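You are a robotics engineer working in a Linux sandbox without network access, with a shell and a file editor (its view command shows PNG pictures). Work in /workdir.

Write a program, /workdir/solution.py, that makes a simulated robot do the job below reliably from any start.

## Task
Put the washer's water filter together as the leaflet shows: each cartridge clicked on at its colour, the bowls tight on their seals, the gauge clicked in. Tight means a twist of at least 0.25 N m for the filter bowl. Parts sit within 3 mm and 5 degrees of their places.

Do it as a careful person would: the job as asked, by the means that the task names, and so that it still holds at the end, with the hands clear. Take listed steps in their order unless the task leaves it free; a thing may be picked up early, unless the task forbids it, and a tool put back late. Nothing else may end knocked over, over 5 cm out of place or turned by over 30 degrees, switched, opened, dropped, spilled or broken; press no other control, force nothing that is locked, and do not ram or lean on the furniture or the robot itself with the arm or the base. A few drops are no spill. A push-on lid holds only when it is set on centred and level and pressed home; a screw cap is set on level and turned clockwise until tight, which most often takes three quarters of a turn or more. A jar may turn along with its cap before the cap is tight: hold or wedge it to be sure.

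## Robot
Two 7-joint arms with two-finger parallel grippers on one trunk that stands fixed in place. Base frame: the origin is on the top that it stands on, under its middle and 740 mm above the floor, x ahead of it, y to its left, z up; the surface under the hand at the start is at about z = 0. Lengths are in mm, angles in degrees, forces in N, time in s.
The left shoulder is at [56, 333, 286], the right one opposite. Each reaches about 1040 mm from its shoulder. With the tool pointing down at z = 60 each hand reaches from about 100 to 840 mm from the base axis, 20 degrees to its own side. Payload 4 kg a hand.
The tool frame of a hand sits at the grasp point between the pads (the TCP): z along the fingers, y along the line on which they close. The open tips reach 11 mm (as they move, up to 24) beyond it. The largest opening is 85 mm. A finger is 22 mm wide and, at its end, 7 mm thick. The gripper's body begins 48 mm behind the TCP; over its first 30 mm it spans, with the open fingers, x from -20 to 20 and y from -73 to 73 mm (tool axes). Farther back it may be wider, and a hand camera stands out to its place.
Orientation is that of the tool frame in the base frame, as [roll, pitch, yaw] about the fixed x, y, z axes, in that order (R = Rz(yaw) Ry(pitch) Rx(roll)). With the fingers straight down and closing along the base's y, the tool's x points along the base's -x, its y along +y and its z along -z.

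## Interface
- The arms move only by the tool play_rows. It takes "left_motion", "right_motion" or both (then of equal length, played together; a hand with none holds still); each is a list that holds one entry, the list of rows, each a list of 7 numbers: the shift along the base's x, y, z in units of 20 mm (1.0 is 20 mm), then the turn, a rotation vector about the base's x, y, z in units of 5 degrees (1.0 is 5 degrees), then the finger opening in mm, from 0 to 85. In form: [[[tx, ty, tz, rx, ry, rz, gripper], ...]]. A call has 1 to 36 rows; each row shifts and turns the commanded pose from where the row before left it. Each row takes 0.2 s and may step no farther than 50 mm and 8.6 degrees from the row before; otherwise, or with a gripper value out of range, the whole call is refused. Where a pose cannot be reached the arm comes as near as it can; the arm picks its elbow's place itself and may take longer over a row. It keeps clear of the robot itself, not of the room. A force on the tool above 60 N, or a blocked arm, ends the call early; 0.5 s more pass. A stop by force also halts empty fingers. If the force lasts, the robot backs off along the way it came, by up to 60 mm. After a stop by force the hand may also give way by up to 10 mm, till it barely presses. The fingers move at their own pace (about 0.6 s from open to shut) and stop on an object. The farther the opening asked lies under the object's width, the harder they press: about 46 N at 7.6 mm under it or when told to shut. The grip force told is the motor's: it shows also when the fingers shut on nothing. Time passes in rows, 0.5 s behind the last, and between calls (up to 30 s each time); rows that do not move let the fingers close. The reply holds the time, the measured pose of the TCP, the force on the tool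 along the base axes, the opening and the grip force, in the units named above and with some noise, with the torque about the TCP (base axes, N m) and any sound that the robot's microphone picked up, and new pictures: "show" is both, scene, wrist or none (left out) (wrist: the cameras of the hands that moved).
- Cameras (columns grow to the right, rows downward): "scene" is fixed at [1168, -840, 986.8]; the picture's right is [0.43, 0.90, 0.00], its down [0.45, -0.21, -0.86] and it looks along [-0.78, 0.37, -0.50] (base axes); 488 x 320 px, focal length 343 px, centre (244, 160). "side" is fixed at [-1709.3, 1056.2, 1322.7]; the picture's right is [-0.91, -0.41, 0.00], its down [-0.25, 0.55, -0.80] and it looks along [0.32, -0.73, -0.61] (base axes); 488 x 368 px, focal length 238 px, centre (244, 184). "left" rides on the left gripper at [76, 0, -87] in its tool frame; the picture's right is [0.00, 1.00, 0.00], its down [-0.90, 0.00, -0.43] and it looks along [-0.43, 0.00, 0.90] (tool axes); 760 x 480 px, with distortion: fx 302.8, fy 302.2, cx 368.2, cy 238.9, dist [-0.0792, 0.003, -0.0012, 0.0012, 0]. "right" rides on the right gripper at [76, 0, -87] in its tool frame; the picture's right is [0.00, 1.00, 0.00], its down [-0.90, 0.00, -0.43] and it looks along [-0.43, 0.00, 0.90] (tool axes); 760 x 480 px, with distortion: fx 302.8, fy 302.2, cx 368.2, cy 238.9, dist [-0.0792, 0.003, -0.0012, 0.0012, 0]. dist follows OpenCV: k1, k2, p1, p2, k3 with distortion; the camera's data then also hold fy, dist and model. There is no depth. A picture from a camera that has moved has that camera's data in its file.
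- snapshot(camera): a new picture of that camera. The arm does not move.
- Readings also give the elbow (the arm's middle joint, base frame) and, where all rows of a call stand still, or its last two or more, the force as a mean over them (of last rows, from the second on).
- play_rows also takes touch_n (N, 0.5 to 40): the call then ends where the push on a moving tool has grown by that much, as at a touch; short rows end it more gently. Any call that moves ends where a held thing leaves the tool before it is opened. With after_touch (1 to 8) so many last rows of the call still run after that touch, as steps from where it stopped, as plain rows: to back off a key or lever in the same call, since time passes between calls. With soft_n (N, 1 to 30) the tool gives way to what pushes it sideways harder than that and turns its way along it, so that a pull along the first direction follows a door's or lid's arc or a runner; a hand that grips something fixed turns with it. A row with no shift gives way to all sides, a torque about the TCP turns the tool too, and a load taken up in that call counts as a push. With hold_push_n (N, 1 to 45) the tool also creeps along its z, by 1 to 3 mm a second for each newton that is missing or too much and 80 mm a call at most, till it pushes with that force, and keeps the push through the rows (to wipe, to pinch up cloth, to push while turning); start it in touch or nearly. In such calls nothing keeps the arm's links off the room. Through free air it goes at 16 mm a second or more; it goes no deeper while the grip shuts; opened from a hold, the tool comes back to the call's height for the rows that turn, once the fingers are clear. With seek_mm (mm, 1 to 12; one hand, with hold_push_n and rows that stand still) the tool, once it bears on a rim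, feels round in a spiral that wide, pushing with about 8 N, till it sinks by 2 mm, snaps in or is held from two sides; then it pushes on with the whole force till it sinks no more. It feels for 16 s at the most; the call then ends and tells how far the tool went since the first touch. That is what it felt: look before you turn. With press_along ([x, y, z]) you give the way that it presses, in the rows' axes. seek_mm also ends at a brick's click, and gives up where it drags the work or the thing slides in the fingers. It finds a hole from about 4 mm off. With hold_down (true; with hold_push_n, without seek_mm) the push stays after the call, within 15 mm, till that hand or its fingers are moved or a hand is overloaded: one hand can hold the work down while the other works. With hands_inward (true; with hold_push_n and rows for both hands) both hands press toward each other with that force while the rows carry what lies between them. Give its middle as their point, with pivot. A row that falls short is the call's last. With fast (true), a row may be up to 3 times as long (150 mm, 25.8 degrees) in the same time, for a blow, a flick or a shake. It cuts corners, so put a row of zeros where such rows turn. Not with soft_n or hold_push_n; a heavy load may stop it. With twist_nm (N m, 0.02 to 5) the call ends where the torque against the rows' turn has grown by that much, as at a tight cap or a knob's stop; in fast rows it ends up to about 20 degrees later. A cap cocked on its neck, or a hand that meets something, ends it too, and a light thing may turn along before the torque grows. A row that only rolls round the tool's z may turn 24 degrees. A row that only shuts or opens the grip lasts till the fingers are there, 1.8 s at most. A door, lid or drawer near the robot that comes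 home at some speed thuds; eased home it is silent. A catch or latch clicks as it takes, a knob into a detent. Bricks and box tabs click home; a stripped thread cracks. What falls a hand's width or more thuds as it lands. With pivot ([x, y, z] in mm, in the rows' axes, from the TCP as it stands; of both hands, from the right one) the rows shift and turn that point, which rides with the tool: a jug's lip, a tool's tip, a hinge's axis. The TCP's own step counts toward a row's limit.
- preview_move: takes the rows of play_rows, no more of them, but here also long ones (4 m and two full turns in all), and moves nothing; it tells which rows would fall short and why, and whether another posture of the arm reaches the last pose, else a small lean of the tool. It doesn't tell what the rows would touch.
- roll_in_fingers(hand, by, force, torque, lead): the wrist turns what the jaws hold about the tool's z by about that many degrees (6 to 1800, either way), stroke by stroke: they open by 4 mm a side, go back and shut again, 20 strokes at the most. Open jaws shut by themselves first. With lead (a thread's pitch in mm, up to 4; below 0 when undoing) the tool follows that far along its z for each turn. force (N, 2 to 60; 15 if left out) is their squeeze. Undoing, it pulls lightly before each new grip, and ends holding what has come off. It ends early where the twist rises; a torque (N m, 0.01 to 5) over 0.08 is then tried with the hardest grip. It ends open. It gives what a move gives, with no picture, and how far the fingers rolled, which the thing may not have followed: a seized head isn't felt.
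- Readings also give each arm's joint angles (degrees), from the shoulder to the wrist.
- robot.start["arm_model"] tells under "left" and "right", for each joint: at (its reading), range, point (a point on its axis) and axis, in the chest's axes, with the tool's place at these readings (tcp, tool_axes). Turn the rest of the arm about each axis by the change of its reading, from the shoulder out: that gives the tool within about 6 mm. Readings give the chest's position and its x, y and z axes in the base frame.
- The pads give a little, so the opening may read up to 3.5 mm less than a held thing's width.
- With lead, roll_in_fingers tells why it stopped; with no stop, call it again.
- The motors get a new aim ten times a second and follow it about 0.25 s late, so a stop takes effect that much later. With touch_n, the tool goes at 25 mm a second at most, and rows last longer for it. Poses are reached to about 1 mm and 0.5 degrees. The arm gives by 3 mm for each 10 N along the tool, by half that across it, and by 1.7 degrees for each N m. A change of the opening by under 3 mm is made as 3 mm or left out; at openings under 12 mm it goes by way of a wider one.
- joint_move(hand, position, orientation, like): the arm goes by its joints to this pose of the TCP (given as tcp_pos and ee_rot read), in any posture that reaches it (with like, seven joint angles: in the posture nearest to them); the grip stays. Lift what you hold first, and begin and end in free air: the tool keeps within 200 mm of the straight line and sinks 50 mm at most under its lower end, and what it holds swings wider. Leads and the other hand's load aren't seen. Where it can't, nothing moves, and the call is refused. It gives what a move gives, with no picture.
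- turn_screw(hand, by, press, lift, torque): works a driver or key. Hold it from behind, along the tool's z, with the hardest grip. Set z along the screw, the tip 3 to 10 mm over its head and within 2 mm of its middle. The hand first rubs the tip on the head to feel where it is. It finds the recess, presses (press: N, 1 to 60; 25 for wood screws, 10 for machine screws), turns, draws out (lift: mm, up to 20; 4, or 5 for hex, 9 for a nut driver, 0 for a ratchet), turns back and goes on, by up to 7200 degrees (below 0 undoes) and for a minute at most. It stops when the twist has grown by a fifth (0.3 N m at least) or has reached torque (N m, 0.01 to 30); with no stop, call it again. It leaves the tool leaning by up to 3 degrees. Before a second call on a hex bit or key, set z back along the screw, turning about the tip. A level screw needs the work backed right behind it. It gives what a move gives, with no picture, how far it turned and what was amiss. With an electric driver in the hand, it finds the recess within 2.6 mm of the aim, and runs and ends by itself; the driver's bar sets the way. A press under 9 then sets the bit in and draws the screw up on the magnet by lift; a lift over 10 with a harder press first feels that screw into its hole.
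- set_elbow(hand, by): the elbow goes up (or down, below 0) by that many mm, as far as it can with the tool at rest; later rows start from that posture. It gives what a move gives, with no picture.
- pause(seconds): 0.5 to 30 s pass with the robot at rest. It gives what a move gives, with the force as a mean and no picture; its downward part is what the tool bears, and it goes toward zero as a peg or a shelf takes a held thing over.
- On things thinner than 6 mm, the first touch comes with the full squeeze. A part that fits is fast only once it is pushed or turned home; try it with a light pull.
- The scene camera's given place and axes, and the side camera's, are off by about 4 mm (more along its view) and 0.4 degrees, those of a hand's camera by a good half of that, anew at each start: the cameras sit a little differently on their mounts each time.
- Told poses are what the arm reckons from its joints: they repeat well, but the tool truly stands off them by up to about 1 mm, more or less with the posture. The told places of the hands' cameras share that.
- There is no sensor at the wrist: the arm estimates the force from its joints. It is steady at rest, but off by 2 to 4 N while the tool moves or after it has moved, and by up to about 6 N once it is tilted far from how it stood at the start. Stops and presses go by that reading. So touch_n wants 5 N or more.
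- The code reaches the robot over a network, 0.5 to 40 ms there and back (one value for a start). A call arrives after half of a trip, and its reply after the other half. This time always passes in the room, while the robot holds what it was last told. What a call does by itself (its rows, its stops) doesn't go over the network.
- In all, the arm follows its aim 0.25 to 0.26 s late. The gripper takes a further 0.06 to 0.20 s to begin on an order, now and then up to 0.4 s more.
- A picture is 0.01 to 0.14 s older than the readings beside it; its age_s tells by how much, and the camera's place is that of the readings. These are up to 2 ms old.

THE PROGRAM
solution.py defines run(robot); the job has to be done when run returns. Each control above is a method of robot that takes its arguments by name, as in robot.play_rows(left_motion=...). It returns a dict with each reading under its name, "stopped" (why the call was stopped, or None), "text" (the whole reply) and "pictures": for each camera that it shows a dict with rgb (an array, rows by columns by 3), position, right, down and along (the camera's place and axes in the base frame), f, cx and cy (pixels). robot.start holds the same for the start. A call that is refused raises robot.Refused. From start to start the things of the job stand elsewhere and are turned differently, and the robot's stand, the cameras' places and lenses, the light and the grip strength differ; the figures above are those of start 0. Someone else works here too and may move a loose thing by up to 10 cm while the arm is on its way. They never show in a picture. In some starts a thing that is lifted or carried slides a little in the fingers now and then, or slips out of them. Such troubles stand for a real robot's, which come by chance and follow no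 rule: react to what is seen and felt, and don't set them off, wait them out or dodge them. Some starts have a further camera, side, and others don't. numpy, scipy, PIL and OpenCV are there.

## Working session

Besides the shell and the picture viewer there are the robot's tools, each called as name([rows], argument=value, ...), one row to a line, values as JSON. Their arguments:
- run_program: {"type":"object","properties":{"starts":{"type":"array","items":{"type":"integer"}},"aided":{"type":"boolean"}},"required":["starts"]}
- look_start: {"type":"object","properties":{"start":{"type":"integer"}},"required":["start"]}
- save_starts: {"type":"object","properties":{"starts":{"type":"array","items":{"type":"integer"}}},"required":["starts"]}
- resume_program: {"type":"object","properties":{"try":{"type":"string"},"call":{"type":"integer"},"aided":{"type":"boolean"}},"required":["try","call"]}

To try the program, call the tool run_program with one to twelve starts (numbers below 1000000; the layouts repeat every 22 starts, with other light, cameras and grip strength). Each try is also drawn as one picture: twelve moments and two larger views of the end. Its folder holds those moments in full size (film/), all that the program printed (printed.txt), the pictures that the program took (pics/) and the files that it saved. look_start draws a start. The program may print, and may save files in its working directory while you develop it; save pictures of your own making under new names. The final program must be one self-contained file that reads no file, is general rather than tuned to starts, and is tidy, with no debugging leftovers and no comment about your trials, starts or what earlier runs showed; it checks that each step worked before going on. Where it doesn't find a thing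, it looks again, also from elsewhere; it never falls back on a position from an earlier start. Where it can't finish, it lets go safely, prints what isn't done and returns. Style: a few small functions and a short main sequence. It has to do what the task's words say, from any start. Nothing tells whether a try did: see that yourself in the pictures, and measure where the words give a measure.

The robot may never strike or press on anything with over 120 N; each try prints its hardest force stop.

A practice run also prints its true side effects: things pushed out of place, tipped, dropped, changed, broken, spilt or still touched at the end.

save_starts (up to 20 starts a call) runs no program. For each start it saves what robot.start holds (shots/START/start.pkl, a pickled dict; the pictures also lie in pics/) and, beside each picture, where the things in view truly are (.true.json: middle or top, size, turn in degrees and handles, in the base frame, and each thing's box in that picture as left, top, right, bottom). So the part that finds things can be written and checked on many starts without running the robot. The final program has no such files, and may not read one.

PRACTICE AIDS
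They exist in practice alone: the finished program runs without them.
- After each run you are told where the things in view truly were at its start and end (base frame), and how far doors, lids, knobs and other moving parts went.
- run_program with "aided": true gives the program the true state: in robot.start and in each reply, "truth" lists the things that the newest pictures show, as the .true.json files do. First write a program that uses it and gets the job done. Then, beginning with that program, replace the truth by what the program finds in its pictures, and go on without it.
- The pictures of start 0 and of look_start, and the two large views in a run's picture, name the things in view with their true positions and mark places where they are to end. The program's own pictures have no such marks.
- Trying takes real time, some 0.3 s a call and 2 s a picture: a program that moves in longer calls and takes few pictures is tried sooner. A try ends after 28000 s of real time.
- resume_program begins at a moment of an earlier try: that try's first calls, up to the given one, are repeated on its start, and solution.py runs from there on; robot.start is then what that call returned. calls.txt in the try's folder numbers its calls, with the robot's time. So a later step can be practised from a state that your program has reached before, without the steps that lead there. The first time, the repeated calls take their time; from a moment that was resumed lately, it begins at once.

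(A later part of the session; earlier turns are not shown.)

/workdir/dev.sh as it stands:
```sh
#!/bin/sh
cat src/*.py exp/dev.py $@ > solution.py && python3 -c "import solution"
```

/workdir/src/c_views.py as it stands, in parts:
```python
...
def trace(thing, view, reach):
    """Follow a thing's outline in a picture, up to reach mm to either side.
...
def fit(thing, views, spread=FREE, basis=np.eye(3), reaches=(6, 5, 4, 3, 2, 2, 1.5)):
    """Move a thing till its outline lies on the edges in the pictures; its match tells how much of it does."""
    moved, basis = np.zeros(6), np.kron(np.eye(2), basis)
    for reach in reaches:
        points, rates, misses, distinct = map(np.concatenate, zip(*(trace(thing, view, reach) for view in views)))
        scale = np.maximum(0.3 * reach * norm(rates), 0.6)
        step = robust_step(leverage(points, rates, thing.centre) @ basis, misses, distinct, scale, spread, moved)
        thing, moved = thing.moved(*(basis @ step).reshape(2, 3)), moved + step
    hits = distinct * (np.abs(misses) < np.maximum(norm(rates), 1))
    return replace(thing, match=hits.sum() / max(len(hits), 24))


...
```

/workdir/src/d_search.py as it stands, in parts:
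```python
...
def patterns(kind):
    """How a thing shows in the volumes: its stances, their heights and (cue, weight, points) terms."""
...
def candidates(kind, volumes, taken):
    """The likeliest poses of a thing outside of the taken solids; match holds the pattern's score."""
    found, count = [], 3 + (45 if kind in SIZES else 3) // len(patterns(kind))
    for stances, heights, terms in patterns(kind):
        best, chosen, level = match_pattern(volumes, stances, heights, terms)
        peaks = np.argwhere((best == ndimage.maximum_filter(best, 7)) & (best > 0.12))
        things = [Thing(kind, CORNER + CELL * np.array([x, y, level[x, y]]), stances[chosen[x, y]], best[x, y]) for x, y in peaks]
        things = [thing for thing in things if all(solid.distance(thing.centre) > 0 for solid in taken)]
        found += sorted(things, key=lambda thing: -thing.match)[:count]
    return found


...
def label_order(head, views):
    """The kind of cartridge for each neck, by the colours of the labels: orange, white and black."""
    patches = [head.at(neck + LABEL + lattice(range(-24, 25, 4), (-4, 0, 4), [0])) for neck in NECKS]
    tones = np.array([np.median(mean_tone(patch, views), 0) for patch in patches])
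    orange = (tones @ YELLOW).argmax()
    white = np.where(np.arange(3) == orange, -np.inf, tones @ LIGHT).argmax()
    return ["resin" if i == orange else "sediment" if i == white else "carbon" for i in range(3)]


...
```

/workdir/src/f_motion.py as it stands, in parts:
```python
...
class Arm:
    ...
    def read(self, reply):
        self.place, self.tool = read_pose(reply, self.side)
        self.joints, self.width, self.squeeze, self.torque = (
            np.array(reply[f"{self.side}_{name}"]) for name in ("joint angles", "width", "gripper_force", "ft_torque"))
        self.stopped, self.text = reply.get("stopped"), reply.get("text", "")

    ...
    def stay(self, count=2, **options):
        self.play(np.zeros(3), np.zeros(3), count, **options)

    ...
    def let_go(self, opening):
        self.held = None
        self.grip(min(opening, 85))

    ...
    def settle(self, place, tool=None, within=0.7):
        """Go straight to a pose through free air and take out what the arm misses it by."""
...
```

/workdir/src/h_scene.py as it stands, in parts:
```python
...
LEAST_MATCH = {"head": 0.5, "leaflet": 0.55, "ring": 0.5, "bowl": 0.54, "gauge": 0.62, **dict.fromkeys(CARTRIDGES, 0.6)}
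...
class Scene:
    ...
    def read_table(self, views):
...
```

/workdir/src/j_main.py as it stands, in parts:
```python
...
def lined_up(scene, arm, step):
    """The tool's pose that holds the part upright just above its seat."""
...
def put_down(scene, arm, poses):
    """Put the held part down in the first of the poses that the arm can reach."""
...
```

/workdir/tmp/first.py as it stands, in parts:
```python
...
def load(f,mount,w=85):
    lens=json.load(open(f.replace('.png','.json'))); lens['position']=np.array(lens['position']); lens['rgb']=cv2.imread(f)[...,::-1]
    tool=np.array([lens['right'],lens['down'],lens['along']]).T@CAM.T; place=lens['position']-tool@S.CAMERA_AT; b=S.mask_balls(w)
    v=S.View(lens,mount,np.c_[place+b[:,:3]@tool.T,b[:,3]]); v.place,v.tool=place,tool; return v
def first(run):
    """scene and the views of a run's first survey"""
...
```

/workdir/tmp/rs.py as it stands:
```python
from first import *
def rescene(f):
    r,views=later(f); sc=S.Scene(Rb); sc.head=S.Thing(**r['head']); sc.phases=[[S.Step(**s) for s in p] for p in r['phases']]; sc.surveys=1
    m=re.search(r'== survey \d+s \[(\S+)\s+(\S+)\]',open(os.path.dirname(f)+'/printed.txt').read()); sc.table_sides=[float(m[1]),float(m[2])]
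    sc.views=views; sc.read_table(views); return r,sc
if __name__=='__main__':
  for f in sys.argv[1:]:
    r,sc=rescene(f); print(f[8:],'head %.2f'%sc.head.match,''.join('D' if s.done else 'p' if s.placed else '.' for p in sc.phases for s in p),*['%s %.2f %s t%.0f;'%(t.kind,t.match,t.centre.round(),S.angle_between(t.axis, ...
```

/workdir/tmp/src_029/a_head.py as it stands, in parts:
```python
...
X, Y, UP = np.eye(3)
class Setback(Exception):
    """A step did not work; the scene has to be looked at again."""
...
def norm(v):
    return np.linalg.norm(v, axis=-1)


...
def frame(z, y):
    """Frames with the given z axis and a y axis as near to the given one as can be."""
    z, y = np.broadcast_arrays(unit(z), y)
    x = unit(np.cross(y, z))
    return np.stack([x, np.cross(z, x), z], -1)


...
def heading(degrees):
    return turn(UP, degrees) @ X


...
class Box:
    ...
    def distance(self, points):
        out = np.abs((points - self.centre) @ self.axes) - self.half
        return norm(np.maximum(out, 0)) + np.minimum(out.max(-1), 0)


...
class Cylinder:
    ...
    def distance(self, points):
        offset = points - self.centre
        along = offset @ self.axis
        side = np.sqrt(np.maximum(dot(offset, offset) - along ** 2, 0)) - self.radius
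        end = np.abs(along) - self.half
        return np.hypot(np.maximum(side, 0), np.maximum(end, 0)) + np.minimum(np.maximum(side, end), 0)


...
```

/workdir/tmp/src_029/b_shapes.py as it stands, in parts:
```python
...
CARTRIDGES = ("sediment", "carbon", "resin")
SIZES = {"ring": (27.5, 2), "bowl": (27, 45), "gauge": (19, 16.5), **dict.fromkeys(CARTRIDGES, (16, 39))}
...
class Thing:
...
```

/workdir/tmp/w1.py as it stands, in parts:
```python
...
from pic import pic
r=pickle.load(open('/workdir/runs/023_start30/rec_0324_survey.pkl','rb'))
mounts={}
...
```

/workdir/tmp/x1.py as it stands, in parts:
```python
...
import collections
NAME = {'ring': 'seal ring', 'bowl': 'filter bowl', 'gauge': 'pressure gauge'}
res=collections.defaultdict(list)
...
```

```bash
cd /workdir && python3 - <<'EOF'
def sub(f,a,b):
    s=open(f).read(); assert s.count(a)==1,(f,a,s.count(a)); open(f,'w').write(s.replace(a,b))
sub('src/d_search.py','''    found, count = [], 3 + (45 if kind in SIZES else 3) // len(patterns(kind))
''','''    found, count = [], 3 + (90 if kind in SIZES else 3) // len(patterns(kind))
    margin = {"bowl": 16, **dict.fromkeys(CARTRIDGES, 6)}.get(kind, 0)
''')
sub('src/d_search.py','solid.distance(thing.centre) > 0 for solid in taken','solid.distance(thing.centre) > margin for solid in taken')
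EOF
cd tmp && cat > bench.py <<'EOF'
"""bench.py RUN_or_REC...: per find: match, best rank of a candidate that leads to it / how many do; best false match"""
from rs import *
import time
NAME={'ring':'seal ring','bowl':'filter bowl','gauge':'pressure gauge'}
_c,_f,_s=S.candidates,S.fit,S.search; LOG=[]
def search(kind,views,volumes,count=1,taken=(),**k):
    if kind not in S.SIZES: return _s(kind,views,volumes,count,taken,**k)
    c=_c(kind,volumes,taken); rank=[]; 
    for i,x in enumerate(c): rank.append(0 if i==0 or x.match>c[i-1].match else rank[-1]+1)
    fits={}
    def fit(t,*a,**kk):
        r=_f(t,*a,**kk)
        if any(t is x for x in c): fits[id(t)]=r
        return r
    S.candidates=lambda *a: c; S.fit=fit
    try: out=_s(kind,views,volumes,count,taken,**k)
    finally: S.candidates,S.fit=_c,_f
    good=[t for t in out if t.match>S.LEAST_MATCH[kind]]; s=kind[:3]
    for t in good:
        rs=[rank[i] for i,x in enumerate(c) if S.norm(fits[id(x)].centre-t.centre)<8]
        e=min([S.norm(t.centre-u['centre']) for u in TRUTH if u['name']==NAME.get(kind,kind+' cartridge')],default=0)
        s+=' %.2f#%s/%d%s'%(t.match,min(rs,default='-'),len(rs),'!%.0f'%e if e>5 else '')
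    s+=' MISSING%d'%(count-len(good))*(count>len(good))
    s+=' f%.2f'%max([r.match for r in list(fits.values())+out if all(S.norm(r.centre-t.centre)>45 for t in good)],default=0)
    LOG.append(s); return out
S.search=search
for f in sys.argv[1:]:
    LOG.clear(); t0=time.time()
    try:
        if f.endswith('.pkl'): TRUTH=pickle.load(open(f,'rb'))['truth']; rescene(f)
        else: TRUTH=[]; sc,views=first(f); sc.read_table(views)
    except S.Setback as e: LOG.append(str(e))
    print(f[8:].replace('_start','_').replace('rec_','').replace('_survey.pkl',''),'%.0fs'%(time.time()-t0),' | '.join(LOG),flush=True)
EOF
(timeout 3000 python3 bench.py ../runs/032_start46/rec_*survey.pkl ../runs/029_start46/rec_0{730,881,917,966}*survey.pkl ../runs/029_start51/rec_0{427,550,726}*survey.pkl ../runs/029_start55/rec_0{094,497,627}*survey.pkl > b1.txt 2>&1 &) ; timeout 570 python3 bench.py ../runs/027_start1{1,2,3,4} > b2.txt 2>&1; cat b1.txt b2.txt
```

```text
032_46/0043 36s bow 0.77#12/2 0.74#9/2 f0.47 | gau 0.76#0/2 f0.46
032_46/0085 40s bow 0.74#5/2 0.77#16/2 f0.40 | gau 0.73#0/1 f0.57
032_46/0129 38s bow 0.78#20/2 0.69#7/2 f0.39 | gau 0.84#0/2 f0.56
032_46/0160 38s bow 0.80#1/2 0.75#17/1 f0.50 | gau 0.74#0/2 f0.45
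032_46/0202 38s bow 0.78#1/2 0.70#2/2 f0.39 | gau 0.77#0/2 f0.61
032_46/0248 38s bow 0.71#9/3 0.61#26/2!75 f0.30 | gau 0.78#0/2 f0.56
027_11 61s rin 0.99#1/1 0.97#0/1 0.98#2/1 f0.22 | sed 0.86#0/1 f0.68 | car 0.80#0/1 f0.55 | res 0.89#0/1 f0.32 | bow 0.93#0/2 0.91#1/2 0.88#0/2 f0.51 | gau 0.80#0/1 f0.56
027_12 60s rin 0.99#1/1 1.00#2/1 0.99#0/1 f0.24 | sed 0.84#0/1 f0.56 | car 0.98#0/1 f0.85 | res 0.86#0/1 f0.30 | bow 0.90#0/2 0.87#0/2 0.72#2/2 f0.55 | gau 0.86#0/1 f0.53
027_13 64s rin 1.00#1/1 0.98#0/1 0.91#2/1 f0.24 | sed 0.86#0/1 f0.56 | car 0.97#0/1 f0.74 | res 0.90#0/1 f0.36 | bow 0.84#0/2 0.82#1/2 0.81#3/2 f0.49 | gau 0.82#0/1 f0.61
027_14 60s rin 1.00#1/1 0.99#0/1 0.99#2/1 f0.26 | sed 0.93#0/1 f0.53 | car 0.82#0/1 f0.63 | res 0.98#0/1 f0.33 | bow 0.85#0/2 0.80#0/1 0.78#1/1 f0.45 | gau 0.80#0/1 f0.58
```

```bash
cd /workdir/tmp && python3 - <<'EOF'
s=open('bench.py').read()
s=s.replace('''    s+=' f%.2f'%max([r.match for r in list(fits.values())+out if all(S.norm(r.centre-t.centre)>45 for t in good)],default=0)''','''    w=max([r for r in list(fits.values())+out if all(S.norm(r.centre-t.centre)>45 for t in good)],key=lambda r:r.match,default=None)
    if w: s+=' f%.2f'%w.match+('(%d,%d,%d n%d)'%(*w.centre,sum(len(S.trace(w,v,2)[0])>20 for v in views)))*(w.match>S.LEAST_MATCH[kind]-0.05)''')
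open('bench.py','w').write(s)
EOF
timeout 570 python3 bench.py ../runs/027_start1{1,2,3,4,5} ../runs/028_start{44,48} > b2.txt 2>&1; tail -n +7 b1.txt; sed 's/rin[^|]*|//' b2.txt
```

```text
032_46/0288 37s bow 0.75#12/2 MISSING1 f0.41 | gau 0.79#0/2 f0.53
Traceback (most recent call last):
  File "/workdir/tmp/bench.py", line 32, in <module>
    else: TRUTH=[]; sc,views=first(f); sc.read_table(views)
                                       ~~~~~~~~~~~~~^^^^^^^
  File "S", line 1216, in read_table
  File "S", line 1229, in find_parts
  File "/workdir/tmp/bench.py", line 25, in search
    if w: s+=' f%.2f'%w.match+('(%d,%d,%d n%d)'%(*w.centre,sum(len(S.trace(w,v,2)[0])>20 for v in views)))*(w.match>S.LEAST_MATCH[kind]-0.05)
                              ~~~~~~~~~~~~~~~~~~~~~~~~~~~~~~~~~~~~~~~~~~~~~~~~~~~~~~~~~~~~~~~~~~~~~~~~~~~~^^~~~~~~~~~~~~~~~~~~~~~~~~~~~~~~~~~
TypeError: can't multiply sequence by non-int of type 'numpy.bool'
```

```bash
cd /workdir/tmp && sed -i 's/\*(w.match>S.LEAST_MATCH\[kind\]-0.05)/*bool(w.match>S.LEAST_MATCH[kind]-0.05)/' bench.py; timeout 570 python3 bench.py ../runs/027_start1{1,2,3,4,5} ../runs/028_start{44,48} > b2.txt 2>&1; tail -n +7 b1.txt; sed 's/rin[^|]*|//' b2.txt
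```

```text
032_46/0288 37s bow 0.75#12/2 MISSING1 f0.41 | gau 0.79#0/2 f0.53
032_46/0338 37s bow 0.80#-/0 MISSING1 f0.42 | gau 0.79#0/2 f0.47
029_46/0730 39s bow 0.82#0/2 0.86#1/2 0.78#9/2 f0.55 | gau 0.80#0/1 f0.60
029_46/0881 38s bow 0.71#20/1 0.70#-/0 f0.29 | gau 0.80#0/1 f0.61
029_46/0917 38s bow 0.73#-/0 0.78#-/0 f0.36 | gau 0.78#0/1 f0.48
029_46/0966 38s bow 0.79#17/1 0.74#-/0 f0.45 | gau 0.83#0/1 f0.55
029_51/0427 56s sed 0.80#-/0 f0.54 | car 0.81#0/1 f0.67 | res 0.97#0/1 f0.33 | bow 0.87#1/2 0.67#0/2 0.63#2/2 f0.55 | gau 0.80#0/1 f0.52
029_51/0550 49s car 0.84#0/1 f0.46 | res 0.98#0/1 f0.32 | bow 0.92#1/2 0.76#0/2 0.69#1/2 f0.58 | gau 0.79#0/1 f0.56
029_51/0726 49s car 0.98#0/1 f0.84 | bow 0.93#1/2 0.73#0/2 0.67#2/2 f0.52 | gau 0.82#0/1 f0.55
029_55/0094 65s rin 0.93#0/1 0.93#1/1 0.92#2/1 f0.22 | sed 0.78#0/1 f0.58 | car 0.78#0/1 f0.81 | res 0.84#0/1 f0.34 | bow 0.91#2/2 0.79#0/2 0.79#1/2 f0.42 | gau 0.78#0/1 f0.52
027_11 61s  sed 0.86#0/1 f0.68(-98,-458,75 n1) | car 0.80#0/1 f0.55(692,-723,46 n1) | res 0.89#0/1 f0.32 | bow 0.93#0/2 0.91#1/2 0.88#0/2 f0.51(320,-436,35 n8) | gau 0.80#0/1 f0.56
027_12 59s  sed 0.84#0/1 f0.56(555,-219,39 n5) | car 0.98#0/1 f0.85(-101,147,81 n1) | res 0.86#0/1 f0.30 | bow 0.90#0/2 0.87#0/2 0.72#2/2 f0.55(289,-342,34 n8) | gau 0.86#0/1 f0.53
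027_13 60s  sed 0.86#0/1 f0.56(265,-390,51 n7) | car 0.97#0/1 f0.74(-56,-206,75 n1) | res 0.90#0/1 f0.36 | bow 0.84#0/2 0.82#1/2 0.81#3/2 f0.49(408,-445,33 n7) | gau 0.82#0/1 f0.61(288,-65,34 n11)
027_14 59s  sed 0.93#0/1 f0.53 | car 0.82#0/1 f0.63(-85,138,68 n1) | res 0.98#0/1 f0.33 | bow 0.85#0/2 0.80#0/1 0.78#1/1 f0.45 | gau 0.80#0/1 f0.58(244,392,14 n8)
027_15 60s  sed 0.96#0/1 f0.47 | car 0.96#0/1 f0.68(-46,-195,82 n1) | res 0.97#0/1 f0.24 | bow 0.87#0/2 0.84#1/2 0.83#0/2 f0.46 | gau 0.80#0/1 f0.58(246,334,16 n8)
028_44 63s  sed 0.86#0/1 f0.64(-69,-406,86 n1) | car 0.92#0/1 f0.68(-92,345,50 n1) | res 0.95#0/1 f0.29 | bow 0.88#0/2 0.87#1/2 0.79#0/2 f0.47 | gau 0.80#0/1 f0.54
028_48 63s  sed 0.91#0/1 f0.52 | car 0.91#0/1 f0.69(-104,156,83 n1) | res 0.91#0/1 f0.32 | bow 0.86#1/2 0.83#0/2 0.66#2/2 f0.48 | gau 0.82#0/1 f0.60(249,270,18 n9)
```

```bash
cd /workdir && sed -i 's|match=hits.sum() / max(len(hits), 24))|match=hits.sum() / max(len(hits), 24, 12 * len(views)))|' src/c_views.py && cd tmp && (timeout 3000 python3 bench.py ../runs/032_start46/rec_0{248,288,338}*survey.pkl ../runs/029_start51/rec_0{427,550,726}*survey.pkl ../runs/029_start55/rec_0{094,497,627}*survey.pkl > b1.txt 2>&1 &) ; timeout 570 python3 bench.py ../runs/027_start1{1,2,3,5} ../runs/028_start{44,48,69} ../runs/024_start47 > b2.txt 2>&1; sed 's/rin[^|]*|//' b1.txt b2.txt
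```

```text
032_46/0248 49s bow 0.71#9/3 MISSING1 f0.53(-9,-119,27 n2) | gau 0.78#0/2 f0.56
032_46/0288 45s bow 0.75#12/2 MISSING1 f0.41 | gau 0.79#0/2 f0.53
032_46/0338 46s bow 0.80#-/0 MISSING1 f0.50(-3,-72,26 n3) | gau 0.79#0/2 f0.47
029_51/0427 71s sed 0.80#-/0 f0.49 | car 0.81#0/1 f0.44 | res 0.97#0/1 f0.33 | bow 0.87#1/2 0.67#0/2 0.63#2/2 f0.55(206,-361,35 n9) | gau 0.80#0/1 f0.52
029_51/0550 63s car 0.84#0/1 f0.46 | res 0.98#0/1 f0.32 | bow 0.92#1/2 0.76#0/2 0.69#1/2 f0.58(207,-361,35 n7) | gau 0.79#0/1 f0.56
029_51/0726 62s car 0.98#0/1 f0.46 | bow 0.93#1/2 0.73#0/2 0.67#2/2 f0.52(206,-361,35 n7) | gau 0.82#0/1 f0.55
029_55/0094 74s  sed 0.78#0/1 f0.58(180,-387,47 n3) | car 0.78#0/1 f0.52 | res 0.84#0/1 f0.34 | bow 0.91#2/2 0.79#0/2 0.79#1/2 f0.42 | gau 0.78#0/1 f0.52
029_55/0497 58s car 0.82#0/1 f0.45 | res 0.91#0/1 f0.35 | bow 0.88#2/2 0.73#0/2 0.67#1/2 f0.45 | gau 0.74#0/1 f0.51
029_55/0627 50s res 0.90#0/1 f0.40 | bow 0.85#1/2 0.83#0/2 0.81#2/2 f0.47 | gau 0.80#0/1 f0.49
027_11 75s  sed 0.86#0/1 f0.51 | car 0.80#0/1 f0.47 | res 0.89#0/1 f0.32 | bow 0.93#0/2 0.91#1/2 0.88#0/2 f0.51(320,-436,35 n8) | gau 0.80#0/1 f0.56
027_12 78s  sed 0.84#0/1 f0.56(555,-219,39 n5) | car 0.98#0/1 f0.51 | res 0.86#0/1 f0.30 | bow 0.90#0/2 0.87#0/2 0.72#2/2 f0.55(289,-342,34 n8) | gau 0.86#0/1 f0.53
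027_13 72s  sed 0.86#0/1 f0.56(265,-390,51 n7) | car 0.97#0/1 f0.46 | res 0.90#0/1 f0.36 | bow 0.84#0/2 0.82#1/2 0.81#3/2 f0.49(408,-445,33 n7) | gau 0.82#0/1 f0.61(288,-65,34 n11)
027_15 76s  sed 0.96#0/1 f0.47 | car 0.96#0/1 f0.46 | res 0.97#0/1 f0.24 | bow 0.87#0/2 0.84#1/2 0.83#0/2 f0.46 | gau 0.80#0/1 f0.58(246,334,16 n8)
028_44 72s  sed 0.86#0/1 f0.53 | car 0.92#0/1 f0.41 | res 0.95#0/1 f0.29 | bow 0.88#0/2 0.87#1/2 0.79#0/2 f0.47 | gau 0.80#0/1 f0.54
028_48 74s  sed 0.91#0/1 f0.51 | car 0.91#0/1 f0.50 | res 0.91#0/1 f0.32 | bow 0.86#1/2 0.83#0/2 0.66#2/2 f0.48 | gau 0.82#0/1 f0.60(249,270,18 n9)
028_69 72s  sed 0.94#0/1 f0.58(673,-465,0 n3) | car 0.85#0/1 f0.45 | res 0.96#0/1 f0.30 | bow 0.77#0/2 0.78#0/1 0.79#1/1 f0.49(413,-375,34 n8) | gau 0.81#0/1 f0.58(251,337,12 n8)
```

```bash
cd /workdir && cat > exp/near.py <<'EOF'


# practice only: put the cartridges near the robot, and let bowls fall onto their necks
_N = {'spots': [(30, 160, 20), (-25, -190, 100), (70, -450, 60)], 'bowls': set()}
_set_on, _bring = set_on, bring_to_entry
def set_on(scene, arm, step):
    if step.kind in CARTRIDGES and _N['spots']:
        mine = sorted(_N['spots'], key=lambda s: s[1] * np.sign(arm.chain.shoulder[1]))
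        for x, y, a in mine:
            poses = [Thing(step.kind, np.array([x, y, 16.]), frame(heading(a + d), UP)) for d in (0, 180, 90, 270)]
            try: put_down(scene, arm, poses)
            except Setback as e:
                print('NEAR', e)
                if not arm.held: raise
                continue
            _N['spots'].remove((x, y, a)); print('NEAR put', scene.loose.pop().centre); scene.last_seen = []; scene.last_way = None
            raise Setback('the part was put away')
    return _set_on(scene, arm, step)
def bring_to_entry(scene, arm, step):
    if step.kind == 'bowl' and id(step) not in _N['bowls']:
        _N['bowls'].add(id(step)); place, tool = lined_up(scene, arm, step)
        arm.settle(np.r_[place[:2] + len(_N['bowls']) - 1, arm.place[2]], tool)
        arm.let_go(arm.width + 30); arm.stay(5); print('DROP bowl')
        raise Setback("the bowl slipped out of the fingers")
    return _bring(scene, arm, step)
EOF
./dev.sh exp/near.py; sleep 100; tail -1 tmp/b2.txt | cut -c1-200
```

```text
028_69 72s rin 1.00#0/1 1.00#1/1 1.00#2/1 f0.23 | sed 0.94#0/1 f0.58(673,-465,0 n3) | car 0.85#0/1 f0.45 | res 0.96#0/1 f0.30 | bow 0.77#0/2 0.78#0/1 0.79#1/1 f0.49(413,-375,34 n8) | gau 0.81#0/1 f0.5
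```

run_program(starts=[46,51], aided=true)

```text
start 46: the program ran to its end; ended at 3392 s after 1318 calls; force stops 0; side effects: none; picture: runs/033_start46/film.png
truly, at the start (base frame, mm): filter head middle [230.0, -39.0, 30.0], turned -52.0 degrees; seal ring middle [235.0, 316.0, 19.0], turned -87.0 degrees; seal ring middle [239.0, 244.0, 19.0], turned -87.0 degrees; seal ring middle [242.0, 172.0, 19.0], turned -87.0 degrees; sediment cartridge middle [454.0, 204.0, 16.0], turned 149.0 degrees; filter bowl middle [380.0, -329.0, 35.0], turned 99.0 degrees; carbon cartridge middle [442.0, 250.0, 16.0], turned 134.0 degrees; filter bowl middle [342.0, -410.0, 35.0], turned -58.0 degrees; resin cartridge middle [357.0, 176.0, 24.0], turned -150.0 degrees; filter bowl middle [209.0, -394.0, 35.0], turned 98.0 degrees; pressure gauge middle [223.0, -287.0, 25.0], turned 21.0 degrees; filter leaflet middle [573.0, -9.0, 133.0], turned -86.0 degrees; seal board middle [284.0, 246.0, 9.0], turned -87.0 degrees; blue shorts middle [539.0, -399.0, 33.0], its own corners (two of the hem, then the upper outer ends) [[493.0, -389.0, 1.0], [502.0, -519.0, 1.0], [607.0, -517.0, 6.0], [632.0, -369.0, 2.0]], the middle of its top edge [559.0, -475.0, 1.0], 18% lying open; bowl board middle [292.0, -351.0, 11.0], turned -96.0 degrees
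truly, at the end (base frame, mm): filter head middle [230.0, -39.0, 30.0], turned -52.0 degrees; seal ring middle [305.0, -88.0, 38.0], turned -58.0 degrees; seal ring middle [254.0, -21.0, 38.0], turned -71.0 degrees; seal ring middle [201.0, 47.0, 38.0], turned -32.0 degrees; sediment cartridge middle [201.0, 46.0, 75.0], turned -109.0 degrees; filter bowl middle [253.0, -21.0, 85.0], turned 13.0 degrees; carbon cartridge middle [253.0, -21.0, 75.0], turned -140.0 degrees; filter bowl middle [201.0, 46.0, 85.0], turned -7.0 degrees; resin cartridge middle [305.0, -88.0, 75.0], turned -173.0 degrees; filter bowl middle [305.0, -88.0, 85.0], turned -69.0 degrees; pressure gauge middle [168.0, -33.0, 30.0], turned -144.0 degrees; bowl board middle [292.0, -351.0, 11.0], turned -96.0 degrees; blue shorts middle [539.0, -399.0, 33.0], its own corners (two of the hem, then the upper outer ends) [[493.0, -389.0, 1.0], [502.0, -519.0, 1.0], [607.0, -517.0, 6.0], [632.0, -369.0, 2.0]], the middle of its top edge [559.0, -475.0, 1.0], 18% lying open; iron middle [140.0, 770.0, 215.0], turned 70.0 degrees; seal board middle [284.0, 246.0, 9.0], turned -87.0 degrees
truly, parts that move: iron heat dial turns from 0 (shut) to 270 (open) degrees: 0 at the start, 0 to 0 on the way, 0 at the end
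 at[230.3 -38.7  30. ] tilt0.0 err[0.3 0.3 0. ] truetilt0 moved [ 0.6  1.1 -0. ]
  #1300 rows[0.7, 1.6, 0.0]r0o0 l t3360 p[165.5, -36.3, 166.0] F[1.0, 0.5, -1.0] Tz0.08 w37.4/40.2  
  #1301 rows[-0.4, 0.1, -80.7]r0o0 touc7 l t3364 p[165.6, -35.5, 86.5] F[0.6, 0.5, 0.4] Tz0.02 w37.4/40.8  
  #1302 snap left
   > held gauge m0.88 at[168.8 -32.4  60.7] tilt0.0 err[ 0.8  0.6 -0.3] truetilt0 in tool [ 2.5  0.  26.1] [-0.26, -0.0, -0.97]
   > measure_head head m0.98 at[230.9 -37.8  30. ] tilt0.0 err[0.9 1.2 0. ] truetilt0 moved [ 0.6  0.9 -0. ]
  #1303 rows[0.1, 0.3, 0.0]r0o0 l t3365 p[165.7, -35.7, 86.9] F[0.6, 0.5, 0.4] Tz0.03 w37.4/40.4  
  #1304 rows[0.0, 0.5, -16.6]r0o0 touc7 l t3366 p[165.5, -35.5, 69.9] F[1.2, 0.7, 0.4] Tz0.07 w37.4/40.1  
  #1305 rows[0.0, 0.0, 0.0]r0o0 hold8 l t3369 p[165.2, -35.8, 56.1] F[2.8, 2.3, 8.0] Tz0.1 w37.4/40.7  
  #1306 rows[0.0, 0.0, 0.0]r0o47 l t3371 p[165.1, -35.7, 56.1] F[1.6, 1.3, 0.9] Tz0.12 w47.2/0.0  
  #1307 rows[-0.0, 0.0, 110.2]r0o47 l t3372 p[165.3, -34.9, 163.6] F[1.2, -0.3, -2.2] Tz0.03 w47.2/0.1  
== press_home t3372 gauge
== feel_top t3372 gauge
  #1308 rows[0.0, 0.0, 0.0]r0o0 l t3374 p[165.1, -34.9, 163.4] F[1.2, -0.3, -2.1] Tz0.03 w0.0/25.3  
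  #1309 jm l t3375 p[168.8, -32.8, 180.7] F[1.7, 0.7, -1.7] Tz-0.01 w0.0/25.7 q[25, 61, -99, 108, 60, 88, -1] dq3 
  #1310 snap left
   > measure_head head m1.00 at[230.2 -39.1  30. ] tilt0.0 err[ 0.2 -0.1  0. ] truetilt0 moved [-0.6 -1.3  0. ]
  #1311 rows[-0.5, -0.4, -70.6]r0o0 touc12 l t3378 p[168.3, -32.7, 109.9] F[1.0, 0.7, 1.6] Tz0.01 w0.0/26.3  
  #1312 rows[-0.0, -0.5, -45.8]r0o0 touc7 l t3381 p[168.0, -33.6, 71.3] F[1.0, -0.1, 1.9] Tz0.09 w0.0/30.9   the force on the tool changed by as much as was asked; the 
  #1313 rows[0.0, 0.0, 0.0]r0o0 hold45 l t3383 p[168.3, -33.3, 69.7] F[1.7, 10.8, 46.8] Tz0.12 w0.0/30.2   heard: snap
  #1314 rows[0.0, 0.0, 111.0]r0o0 l t3385 p[168.2, -33.3, 162.7] F[1.3, 1.2, -2.4] Tz-0.06 w0.0/26.3  
  #1315 rows[0.1, 0.0, 18.0]r0o0 l t3386 p[168.8, -33.3, 180.9] F[1.2, 0.3, -1.4] Tz0.03 w0.0/25.9  
== withdraw t3386
== clear_hands t3386
  #1316 jm l t3388 p[374.3, 72.3, 193.0] F[0.1, -0.3, -0.1] Tz0.08 w0.0/25.8 q[-6, 58, -93, 102, 57, 87, -5] dq0 
  #1317 jm l t3390 p[493.8, 290.8, 209.0] F[1.1, 0.3, -0.1] Tz0.02 w0.0/26.6 q[-38, 54, -88, 94, 54, 87, -9] dq0 
  #1318 jm l t3392 p[466.9, 556.1, 229.5] F[2.9, -0.5, -0.8] Tz-0.03 w0.0/26.3 q[-69, 50, -82, 87, 50, 86, -14] dq0 
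== clear_hands t3392
The filter is assembled.
END t 3392.0

start 51: the program ran to its end; ended at 2488 s after 991 calls; force stops 0; side effects: none; picture: runs/033_start51/film.png
truly, at the start (base frame, mm): filter head middle [233.0, -38.0, 30.0], turned 27.0 degrees; seal ring middle [235.0, 308.0, 19.0], turned -91.0 degrees; seal ring middle [235.0, 236.0, 19.0], turned -91.0 degrees; seal ring middle [234.0, 164.0, 19.0], turned -91.0 degrees; sediment cartridge middle [305.0, 225.0, 24.0], turned 59.0 degrees; filter bowl middle [280.0, -351.0, 35.0], turned 98.0 degrees; carbon cartridge middle [492.0, 209.0, 16.0], turned -29.0 degrees; filter bowl middle [410.0, -377.0, 27.0], turned -21.0 degrees; resin cartridge middle [423.0, 105.0, 16.0], turned 142.0 degrees; filter bowl middle [204.0, -416.0, 34.0], turned 38.0 degrees; pressure gauge middle [202.0, -345.0, 25.0], turned 25.0 degrees; filter leaflet middle [548.0, -53.0, 133.0], turned -92.0 degrees; seal board middle [280.0, 236.0, 9.0], turned -91.0 degrees; blue shorts middle [539.0, -399.0, 33.0], its own corners (two of the hem, then the upper outer ends) [[493.0, -389.0, 1.0], [502.0, -519.0, 1.0], [607.0, -518.0, 6.0], [632.0, -369.0, 2.0]], the middle of its top edge [559.0, -475.0, 1.0], 18% lying open; bowl board middle [264.0, -329.0, 11.0], turned -80.0 degrees
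truly, at the end (base frame, mm): filter head middle [233.0, -38.0, 30.0], turned 27.0 degrees; seal ring middle [295.0, 28.0, 38.0], turned -77.0 degrees; seal ring middle [219.0, -11.0, 38.0], turned 53.0 degrees; seal ring middle [143.0, -48.0, 38.0], turned 9.0 degrees; sediment cartridge middle [143.0, -49.0, 75.0], turned 43.0 degrees; filter bowl middle [143.0, -49.0, 85.0], turned -42.0 degrees; carbon cartridge middle [219.0, -11.0, 75.0], turned 11.0 degrees; filter bowl middle [295.0, 27.0, 85.0], turned 35.0 degrees; resin cartridge middle [295.0, 27.0, 75.0], turned 131.0 degrees; filter bowl middle [219.0, -11.0, 85.0], turned -15.0 degrees; pressure gauge middle [215.0, -97.0, 30.0], turned -69.0 degrees; seal board middle [280.0, 236.0, 9.0], turned -91.0 degrees; bowl board middle [264.0, -329.0, 11.0], turned -80.0 degrees; blue shorts middle [538.0, -399.0, 33.0], its own corners (two of the hem, then the upper outer ends) [[493.0, -389.0, 1.0], [502.0, -519.0, 1.0], [607.0, -517.0, 6.0], [632.0, -369.0, 2.0]], the middle of its top edge [559.0, -475.0, 1.0], 18% lying open
truly, parts that move: iron heat dial turns from 0 (shut) to 270 (open) degrees: 0 at the start, 0 to 0 on the way, 0 at the end
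]r1o0 l t2458 p[216.0, -100.5, 168.9] F[2.4, -1.5, -2.7] Tz-0.19 w37.1/43.9  
  #973 rows[0.2, -0.7, -82.1]r0o0 touc7 l t2462 p[216.1, -100.4, 87.2] F[1.5, -0.4, -1.7] Tz0.02 w37.1/44.0  
  #974 snap left
   > held gauge m0.93 at[213.5 -96.   59.9] tilt0.1 err[-1.5  1.  -0.1] truetilt0 in tool [ 2.1  0.  27.7] [-0.26, 0.0, -0.97]
   > measure_head head m0.98 at[230.1 -36.8  30. ] tilt0.0 err[-2.9  1.2 -0. ] truetilt0 moved [-1.2  0.3  0. ]
  #975 rows[-1.3, -0.5, 0.0]r0o0 l t2463 p[214.7, -101.7, 87.4] F[1.7, -0.2, -0.9] Tz-0.08 w37.1/43.8  
  #976 rows[0.1, 0.8, -0.2]r0o0 l t2463 p[215.1, -100.1, 86.9] F[0.1, 0.0, -1.8] Tz-0.15 w37.1/44.2  
  #977 rows[-0.3, -0.8, 0.3]r0o0 l t2464 p[214.6, -100.4, 86.9] F[0.0, 0.0, -1.8] Tz-0.17 w37.1/44.0  
  #978 rows[0.2, -0.5, -15.1]r0o0 touc7 l t2465 p[215.0, -101.5, 71.7] F[1.7, -0.3, -1.1] Tz0.0 w37.1/43.7  
  #979 rows[0.0, 0.0, 0.0]r0o0 hold8 l t2468 p[215.3, -100.7, 57.9] F[2.7, 3.2, 8.4] Tz-0.13 w37.1/43.9  
  #980 rows[0.0, 0.0, 0.0]r0o48 l t2470 p[215.3, -100.5, 58.0] F[1.9, -0.3, -0.6] Tz-0.07 w48.0/0.0  
  #981 rows[-0.0, -0.0, 110.3]r0o48 l t2471 p[214.4, -101.1, 165.7] F[1.3, -0.2, -1.5] Tz-0.27 w48.0/0.1  
== press_home t2471 gauge
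== feel_top t2471 gauge
  #982 rows[0.0, 0.0, 0.0]r0o0 l t2472 p[214.8, -101.1, 164.4] F[2.1, -1.4, -1.2] Tz-0.15 w0.0/35.0  
  #983 jm l t2474 p[212.5, -96.6, 179.9] F[0.8, 0.1, -1.1] Tz-0.25 w0.0/35.8 q[94, 29, 34, 97, -19, 59, 7] dq3 
  #984 snap left
   > measure_head head m0.93 at[230.9 -37.4  30. ] tilt0.0 err[-2.1  0.6 -0. ] truetilt0 moved [ 0.9 -0.6  0. ]
  #985 rows[0.5, -0.4, -69.8]r0o0 touc12 l t2477 p[212.9, -96.2, 109.7] F[1.8, -1.2, -0.5] Tz0.02 w0.0/35.2  
  #986 rows[0.1, -0.8, -45.6]r0o0 touc7 l t2480 p[213.5, -97.7, 70.8] F[1.3, -0.3, 0.7] Tz-0.2 w0.0/33.6   the force on the tool changed by as much as was asked; the 
  #987 rows[0.0, 0.0, 0.0]r0o0 hold45 l t2482 p[213.4, -97.2, 69.6] F[-1.6, 13.9, 44.6] Tz-0.28 w0.0/33.6   heard: snap
  #988 rows[0.0, 0.0, 110.3]r0o0 l t2484 p[212.2, -97.4, 159.3] F[2.4, -0.3, -2.5] Tz-0.21 w0.0/34.8  
  #989 rows[1.2, 0.2, 20.6]r0o0 l t2484 p[213.9, -96.9, 179.9] F[1.4, -0.3, -2.3] Tz-0.33 w0.0/35.4  
== withdraw t2484
== clear_hands t2484
  #990 jm l t2486 p[436.7, 129.5, 172.1] F[1.5, -1.3, -1.3] Tz-0.19 w0.0/35.5 q[63, 38, 58, 97, -32, 70, -15] dq3 
  #991 jm l t2488 p[493.9, 403.9, 210.5] F[1.4, -0.8, -1.7] Tz-0.17 w0.0/35.5 q[37, 47, 86, 98, -47, 82, -35] dq2 
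== clear_hands t2488
The filter is assembled.
END t 2488.4
```

```bash
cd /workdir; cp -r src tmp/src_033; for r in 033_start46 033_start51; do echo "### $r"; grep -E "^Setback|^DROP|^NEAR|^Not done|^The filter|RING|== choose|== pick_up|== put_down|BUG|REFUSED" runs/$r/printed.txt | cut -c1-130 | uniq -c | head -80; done
```

```text
### 033_start46
      1 == choose 0s [21.0, 20.0, 19.0]
      1 == pick_up t105 ring right cost4 open16 tilt0 place[264.1 158.9  40.8]
      1    > RING 0 22 [([203.0, 46.0, 38.0], 0)]
      1 Setback: stopped in row 3 (right hand): the held thing left the tool; the commanded pose is now the measured one
      1    > RING 0 24 [([203.0, 47.0, 38.0], 0)]
      1 Setback: stopped in row 2 (right hand): the held thing left the tool; the commanded pose is now the measured one
      1    > RING 0 23 [([202.0, 47.0, 38.0], 0)]
      1 Setback: stopped in row 3 (right hand): the held thing left the tool; the commanded pose is now the measured one
      1    > RING 0 22 [([202.0, 47.0, 38.0], 0)]
      1 == choose 0s [20.0, 19.0]
      1 == pick_up t715 ring right cost4 open16 tilt0 place[256.8 225.6  40.6]
      1    > RING 0 23 [([255.0, -21.0, 38.0], 0)]
      1 Setback: stopped in row 3 (right hand): the held thing left the tool; the commanded pose is now the measured one
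      1    > RING 0 23 [([254.0, -21.0, 38.0], 0)]
      1 == choose 0s [23.0]
      1 == pick_up t954 ring right cost6 open16 tilt0 place[253.2 297.6  40.2]
      1    > RING 0 23 [([306.0, -87.0, 38.0], 0)]
      1 Setback: stopped in row 3 (left hand): the held thing left the tool; the commanded pose is now the measured one
      1    > RING 0 22 [([306.0, -88.0, 38.0], 0)]
      1 == choose 9s [inf, inf, 32.0]
      1 == pick_up t1204 resin right cost9 open46 tilt25 place[343.1 199.5  36.3]
      1 == put_down t1234
      1 NEAR put [ 29.8 160.7  15.5]
      1 Setback: the part was put away
      1 == choose 6s [inf, inf, 32.0]
      1 == pick_up t1385 resin right cost15 open46 tilt60 place[ 63.9 161.5  22.4]
      1 == put_down t1435
      1 NEAR put [ -24.8 -190.8   17.1]
      1 Setback: the part was put away
      1 == choose 6s [inf, inf, 28.0]
      1 == pick_up t1564 resin left cost12 open46 tilt60 place[   6.7 -184.6   22.4]
      1 Setback: the resin slipped out of the fingers
      1 == choose 8s [inf, inf, 37.0]
      1 == pick_up t1732 resin left cost17 open46 tilt45 place[ -16.6 -179.1   25.3]
      1 == put_down t1790
      1 NEAR there is no room to put the resin down
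      1 == choose 5s [inf, inf, inf, 35.0, 34.0]
      1 == pick_up t1842 sediment left cost21 open85 tilt0 place[453.4 202.9  20.4]
      1 == put_down t1868
      1 == choose 4s [33.0, 36.0]
      1 == pick_up t1880 carbon left cost14 open46 tilt45 place[419.3 227.6  25.5]
      1 == put_down t1901
      1 NEAR there is no room to put the carbon down
      1 == choose 2s [36.0]
      1 == pick_up t1944 sediment left cost9 open46 tilt25 place[376.5  71.1  30.9]
      1 Setback: the sediment is not where it was
      1 == choose 2s [41.0]
      1 == pick_up t2070 sediment right cost13 open46 tilt35 place[364.1  63.3  28.1]
      1 == put_down t2116
      1 NEAR put [  70.6 -449.7   19.3]
      1 Setback: the part was put away
      1 == choose 2s [37.0]
      1 == pick_up t2258 sediment right cost15 open46 tilt45 place[  55.4 -480.    25.8]
      1 == choose 3s [35.0, inf, 47.0]
      1 == pick_up t2373 bowl right cost19 open68 tilt47 place[ 320.9 -428.6   40. ]
      1 DROP bowl
      1 Setback: the bowl slipped out of the fingers
      1 == choose 3s [71.0, 40.0]
      1 == pick_up t2683 bowl left cost9 open68 tilt38 place[ 350.  -321.6   46.6]
      1 DROP bowl
      1 Setback: the bowl slipped out of the fingers
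      1 == choose 7s [58.0, 69.0, 44.0, 40.0, 46.0, 34.0, 24.0]
      1 == pick_up t2977 bowl left cost9 open68 tilt29 place[ 222.6 -380.8   47.4]
      1 == put_down t3011
      1 == choose 4s [27.0]
      1 == pick_up t3025 bowl right cost9 open68 tilt25 place[381.7  31.8  27.5]
      1 DROP bowl
      1 Setback: the bowl slipped out of the fingers
      1 == choose 1s [20.0]
      1 == pick_up t3323 gauge left cost7 open52 tilt15 place[ 225.9 -284.8   50.7]
      1 The filter is assembled.
### 033_start51
      1 == choose 0s [24.0, 22.0, 24.0]
      1 == pick_up t117 ring right cost4 open16 tilt0 place[255.5 151.1  40.6]
      1    > RING 0 24 [([143.0, -48.0, 38.0], 0)]
      1 Setback: stopped in row 3 (left hand): the held thing left the tool; the commanded pose is now the measured one
      1    > RING 0 25 [([143.0, -48.0, 38.0], 0)]
      1 == choose 0s [23.0, 22.0]
      1 == pick_up t414 ring right cost6 open16 tilt0 place[240.5 211.2  41.2]
      1    > RING 0 24 [([219.0, -11.0, 38.0], 0)]
      1 == choose 0s [16.0]
      1 == pick_up t478 ring right cost4 open16 tilt0 place[247.4 285.8  41. ]
      1    > RING 0 25 [([295.0, 27.0, 38.0], 0)]
      1 == choose 6s [41.0, inf, 67.0]
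      1 == pick_up t521 sediment right cost6 open46 tilt10 place[307.1 249.2  38. ]
      1 == put_down t543
      1 NEAR put [ 30.4 159.7  16.6]
      1 Setback: the part was put away
      1 == choose 9s [30.0, inf, 72.0]
      1 == pick_up t662 sediment right cost13 open46 tilt60 place[ 61.  168.   24.1]
      1 == put_down t724
      1 NEAR put [ -25.2 -190.7   17.9]
      1 Setback: the part was put away
      1 == choose 9s [31.0, inf, 72.0]
      1 == pick_up t846 sediment left cost11 open46 tilt45 place[   6.9 -180.2   27.9]
      1 == put_down t903
      1 NEAR there is no room to put the sediment down
      1 == choose 7s [inf, 69.0, inf, inf, 41.0, 40.0]
      1 == pick_up t944 carbon left cost9 open46 tilt40 place[506.2 235.5  27.1]
      1 Setback: the resin is not where it was
      1 == choose 20s [inf, 64.0, inf, inf, 47.0, 43.0, 62.0, 67.0, inf, inf, 55.0, 42.0, inf, inf, inf, inf, 48.0, 42.0, inf, 72.0, inf, 
      1 == pick_up t1118 carbon left cost16 open46 tilt40 place[499.3 223.5  27. ]
      1 == put_down t1151
      1 == choose 6s [65.0, 31.0]
      1 == pick_up t1161 carbon right cost10 open46 tilt35 place[476.1 330.5  27.4]
      1 Setback: the carbon is not where it was
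      1 == choose 4s [32.0, 73.0]
      1 == pick_up t1296 carbon left cost8 open46 tilt35 place[470.2 331.5  27.6]
      1 == put_down t1341
      1 NEAR there is no room to put the carbon down
      1 == choose 3s [73.0, inf, 57.0, 56.0, 56.0, 52.0, 40.0]
      1 == pick_up t1378 resin left cost13 open46 tilt40 place[411.5  91.3  26.1]
      1 == put_down t1398
      1 == choose 2s [40.0]
      1 == pick_up t1417 resin right cost13 open46 tilt25 place[ 317.  -550.2   28.4]
      1 == put_down t1449
      1 NEAR there is no room to put the resin down
      1 == choose 3s [25.0, 197.0, 29.0]
      1 == pick_up t1499 bowl right cost8 open68 tilt35 place[ 302.5 -347.8   34.9]
      1 DROP bowl
      1 Setback: the bowl slipped out of the fingers
      1 == choose 5s [128.0, 50.0, 50.0, 28.0, 29.0]
      1 == pick_up t1801 bowl left cost12 open68 tilt18 place[ 198.  -407.    40.9]
      1 == put_down t1833
      1 == choose 3s [49.0, 27.0]
      1 == pick_up t1853 bowl left cost8 open68 tilt35 place[433.9 359.1  26.4]
      1 DROP bowl
      1 Setback: the bowl slipped out of the fingers
      1 == choose 3s [38.0]
      1 == pick_up t2110 bowl right cost15 open68 tilt38 place[ 417.6 -347.2   37.4]
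      1 DROP bowl
      1 Setback: the bowl slipped out of the fingers
      1 == choose 1s [16.0]
      1 == pick_up t2421 gauge left cost6 open52 tilt15 place[ 206.  -342.1   50.6]
      1 The filter is assembled.
```

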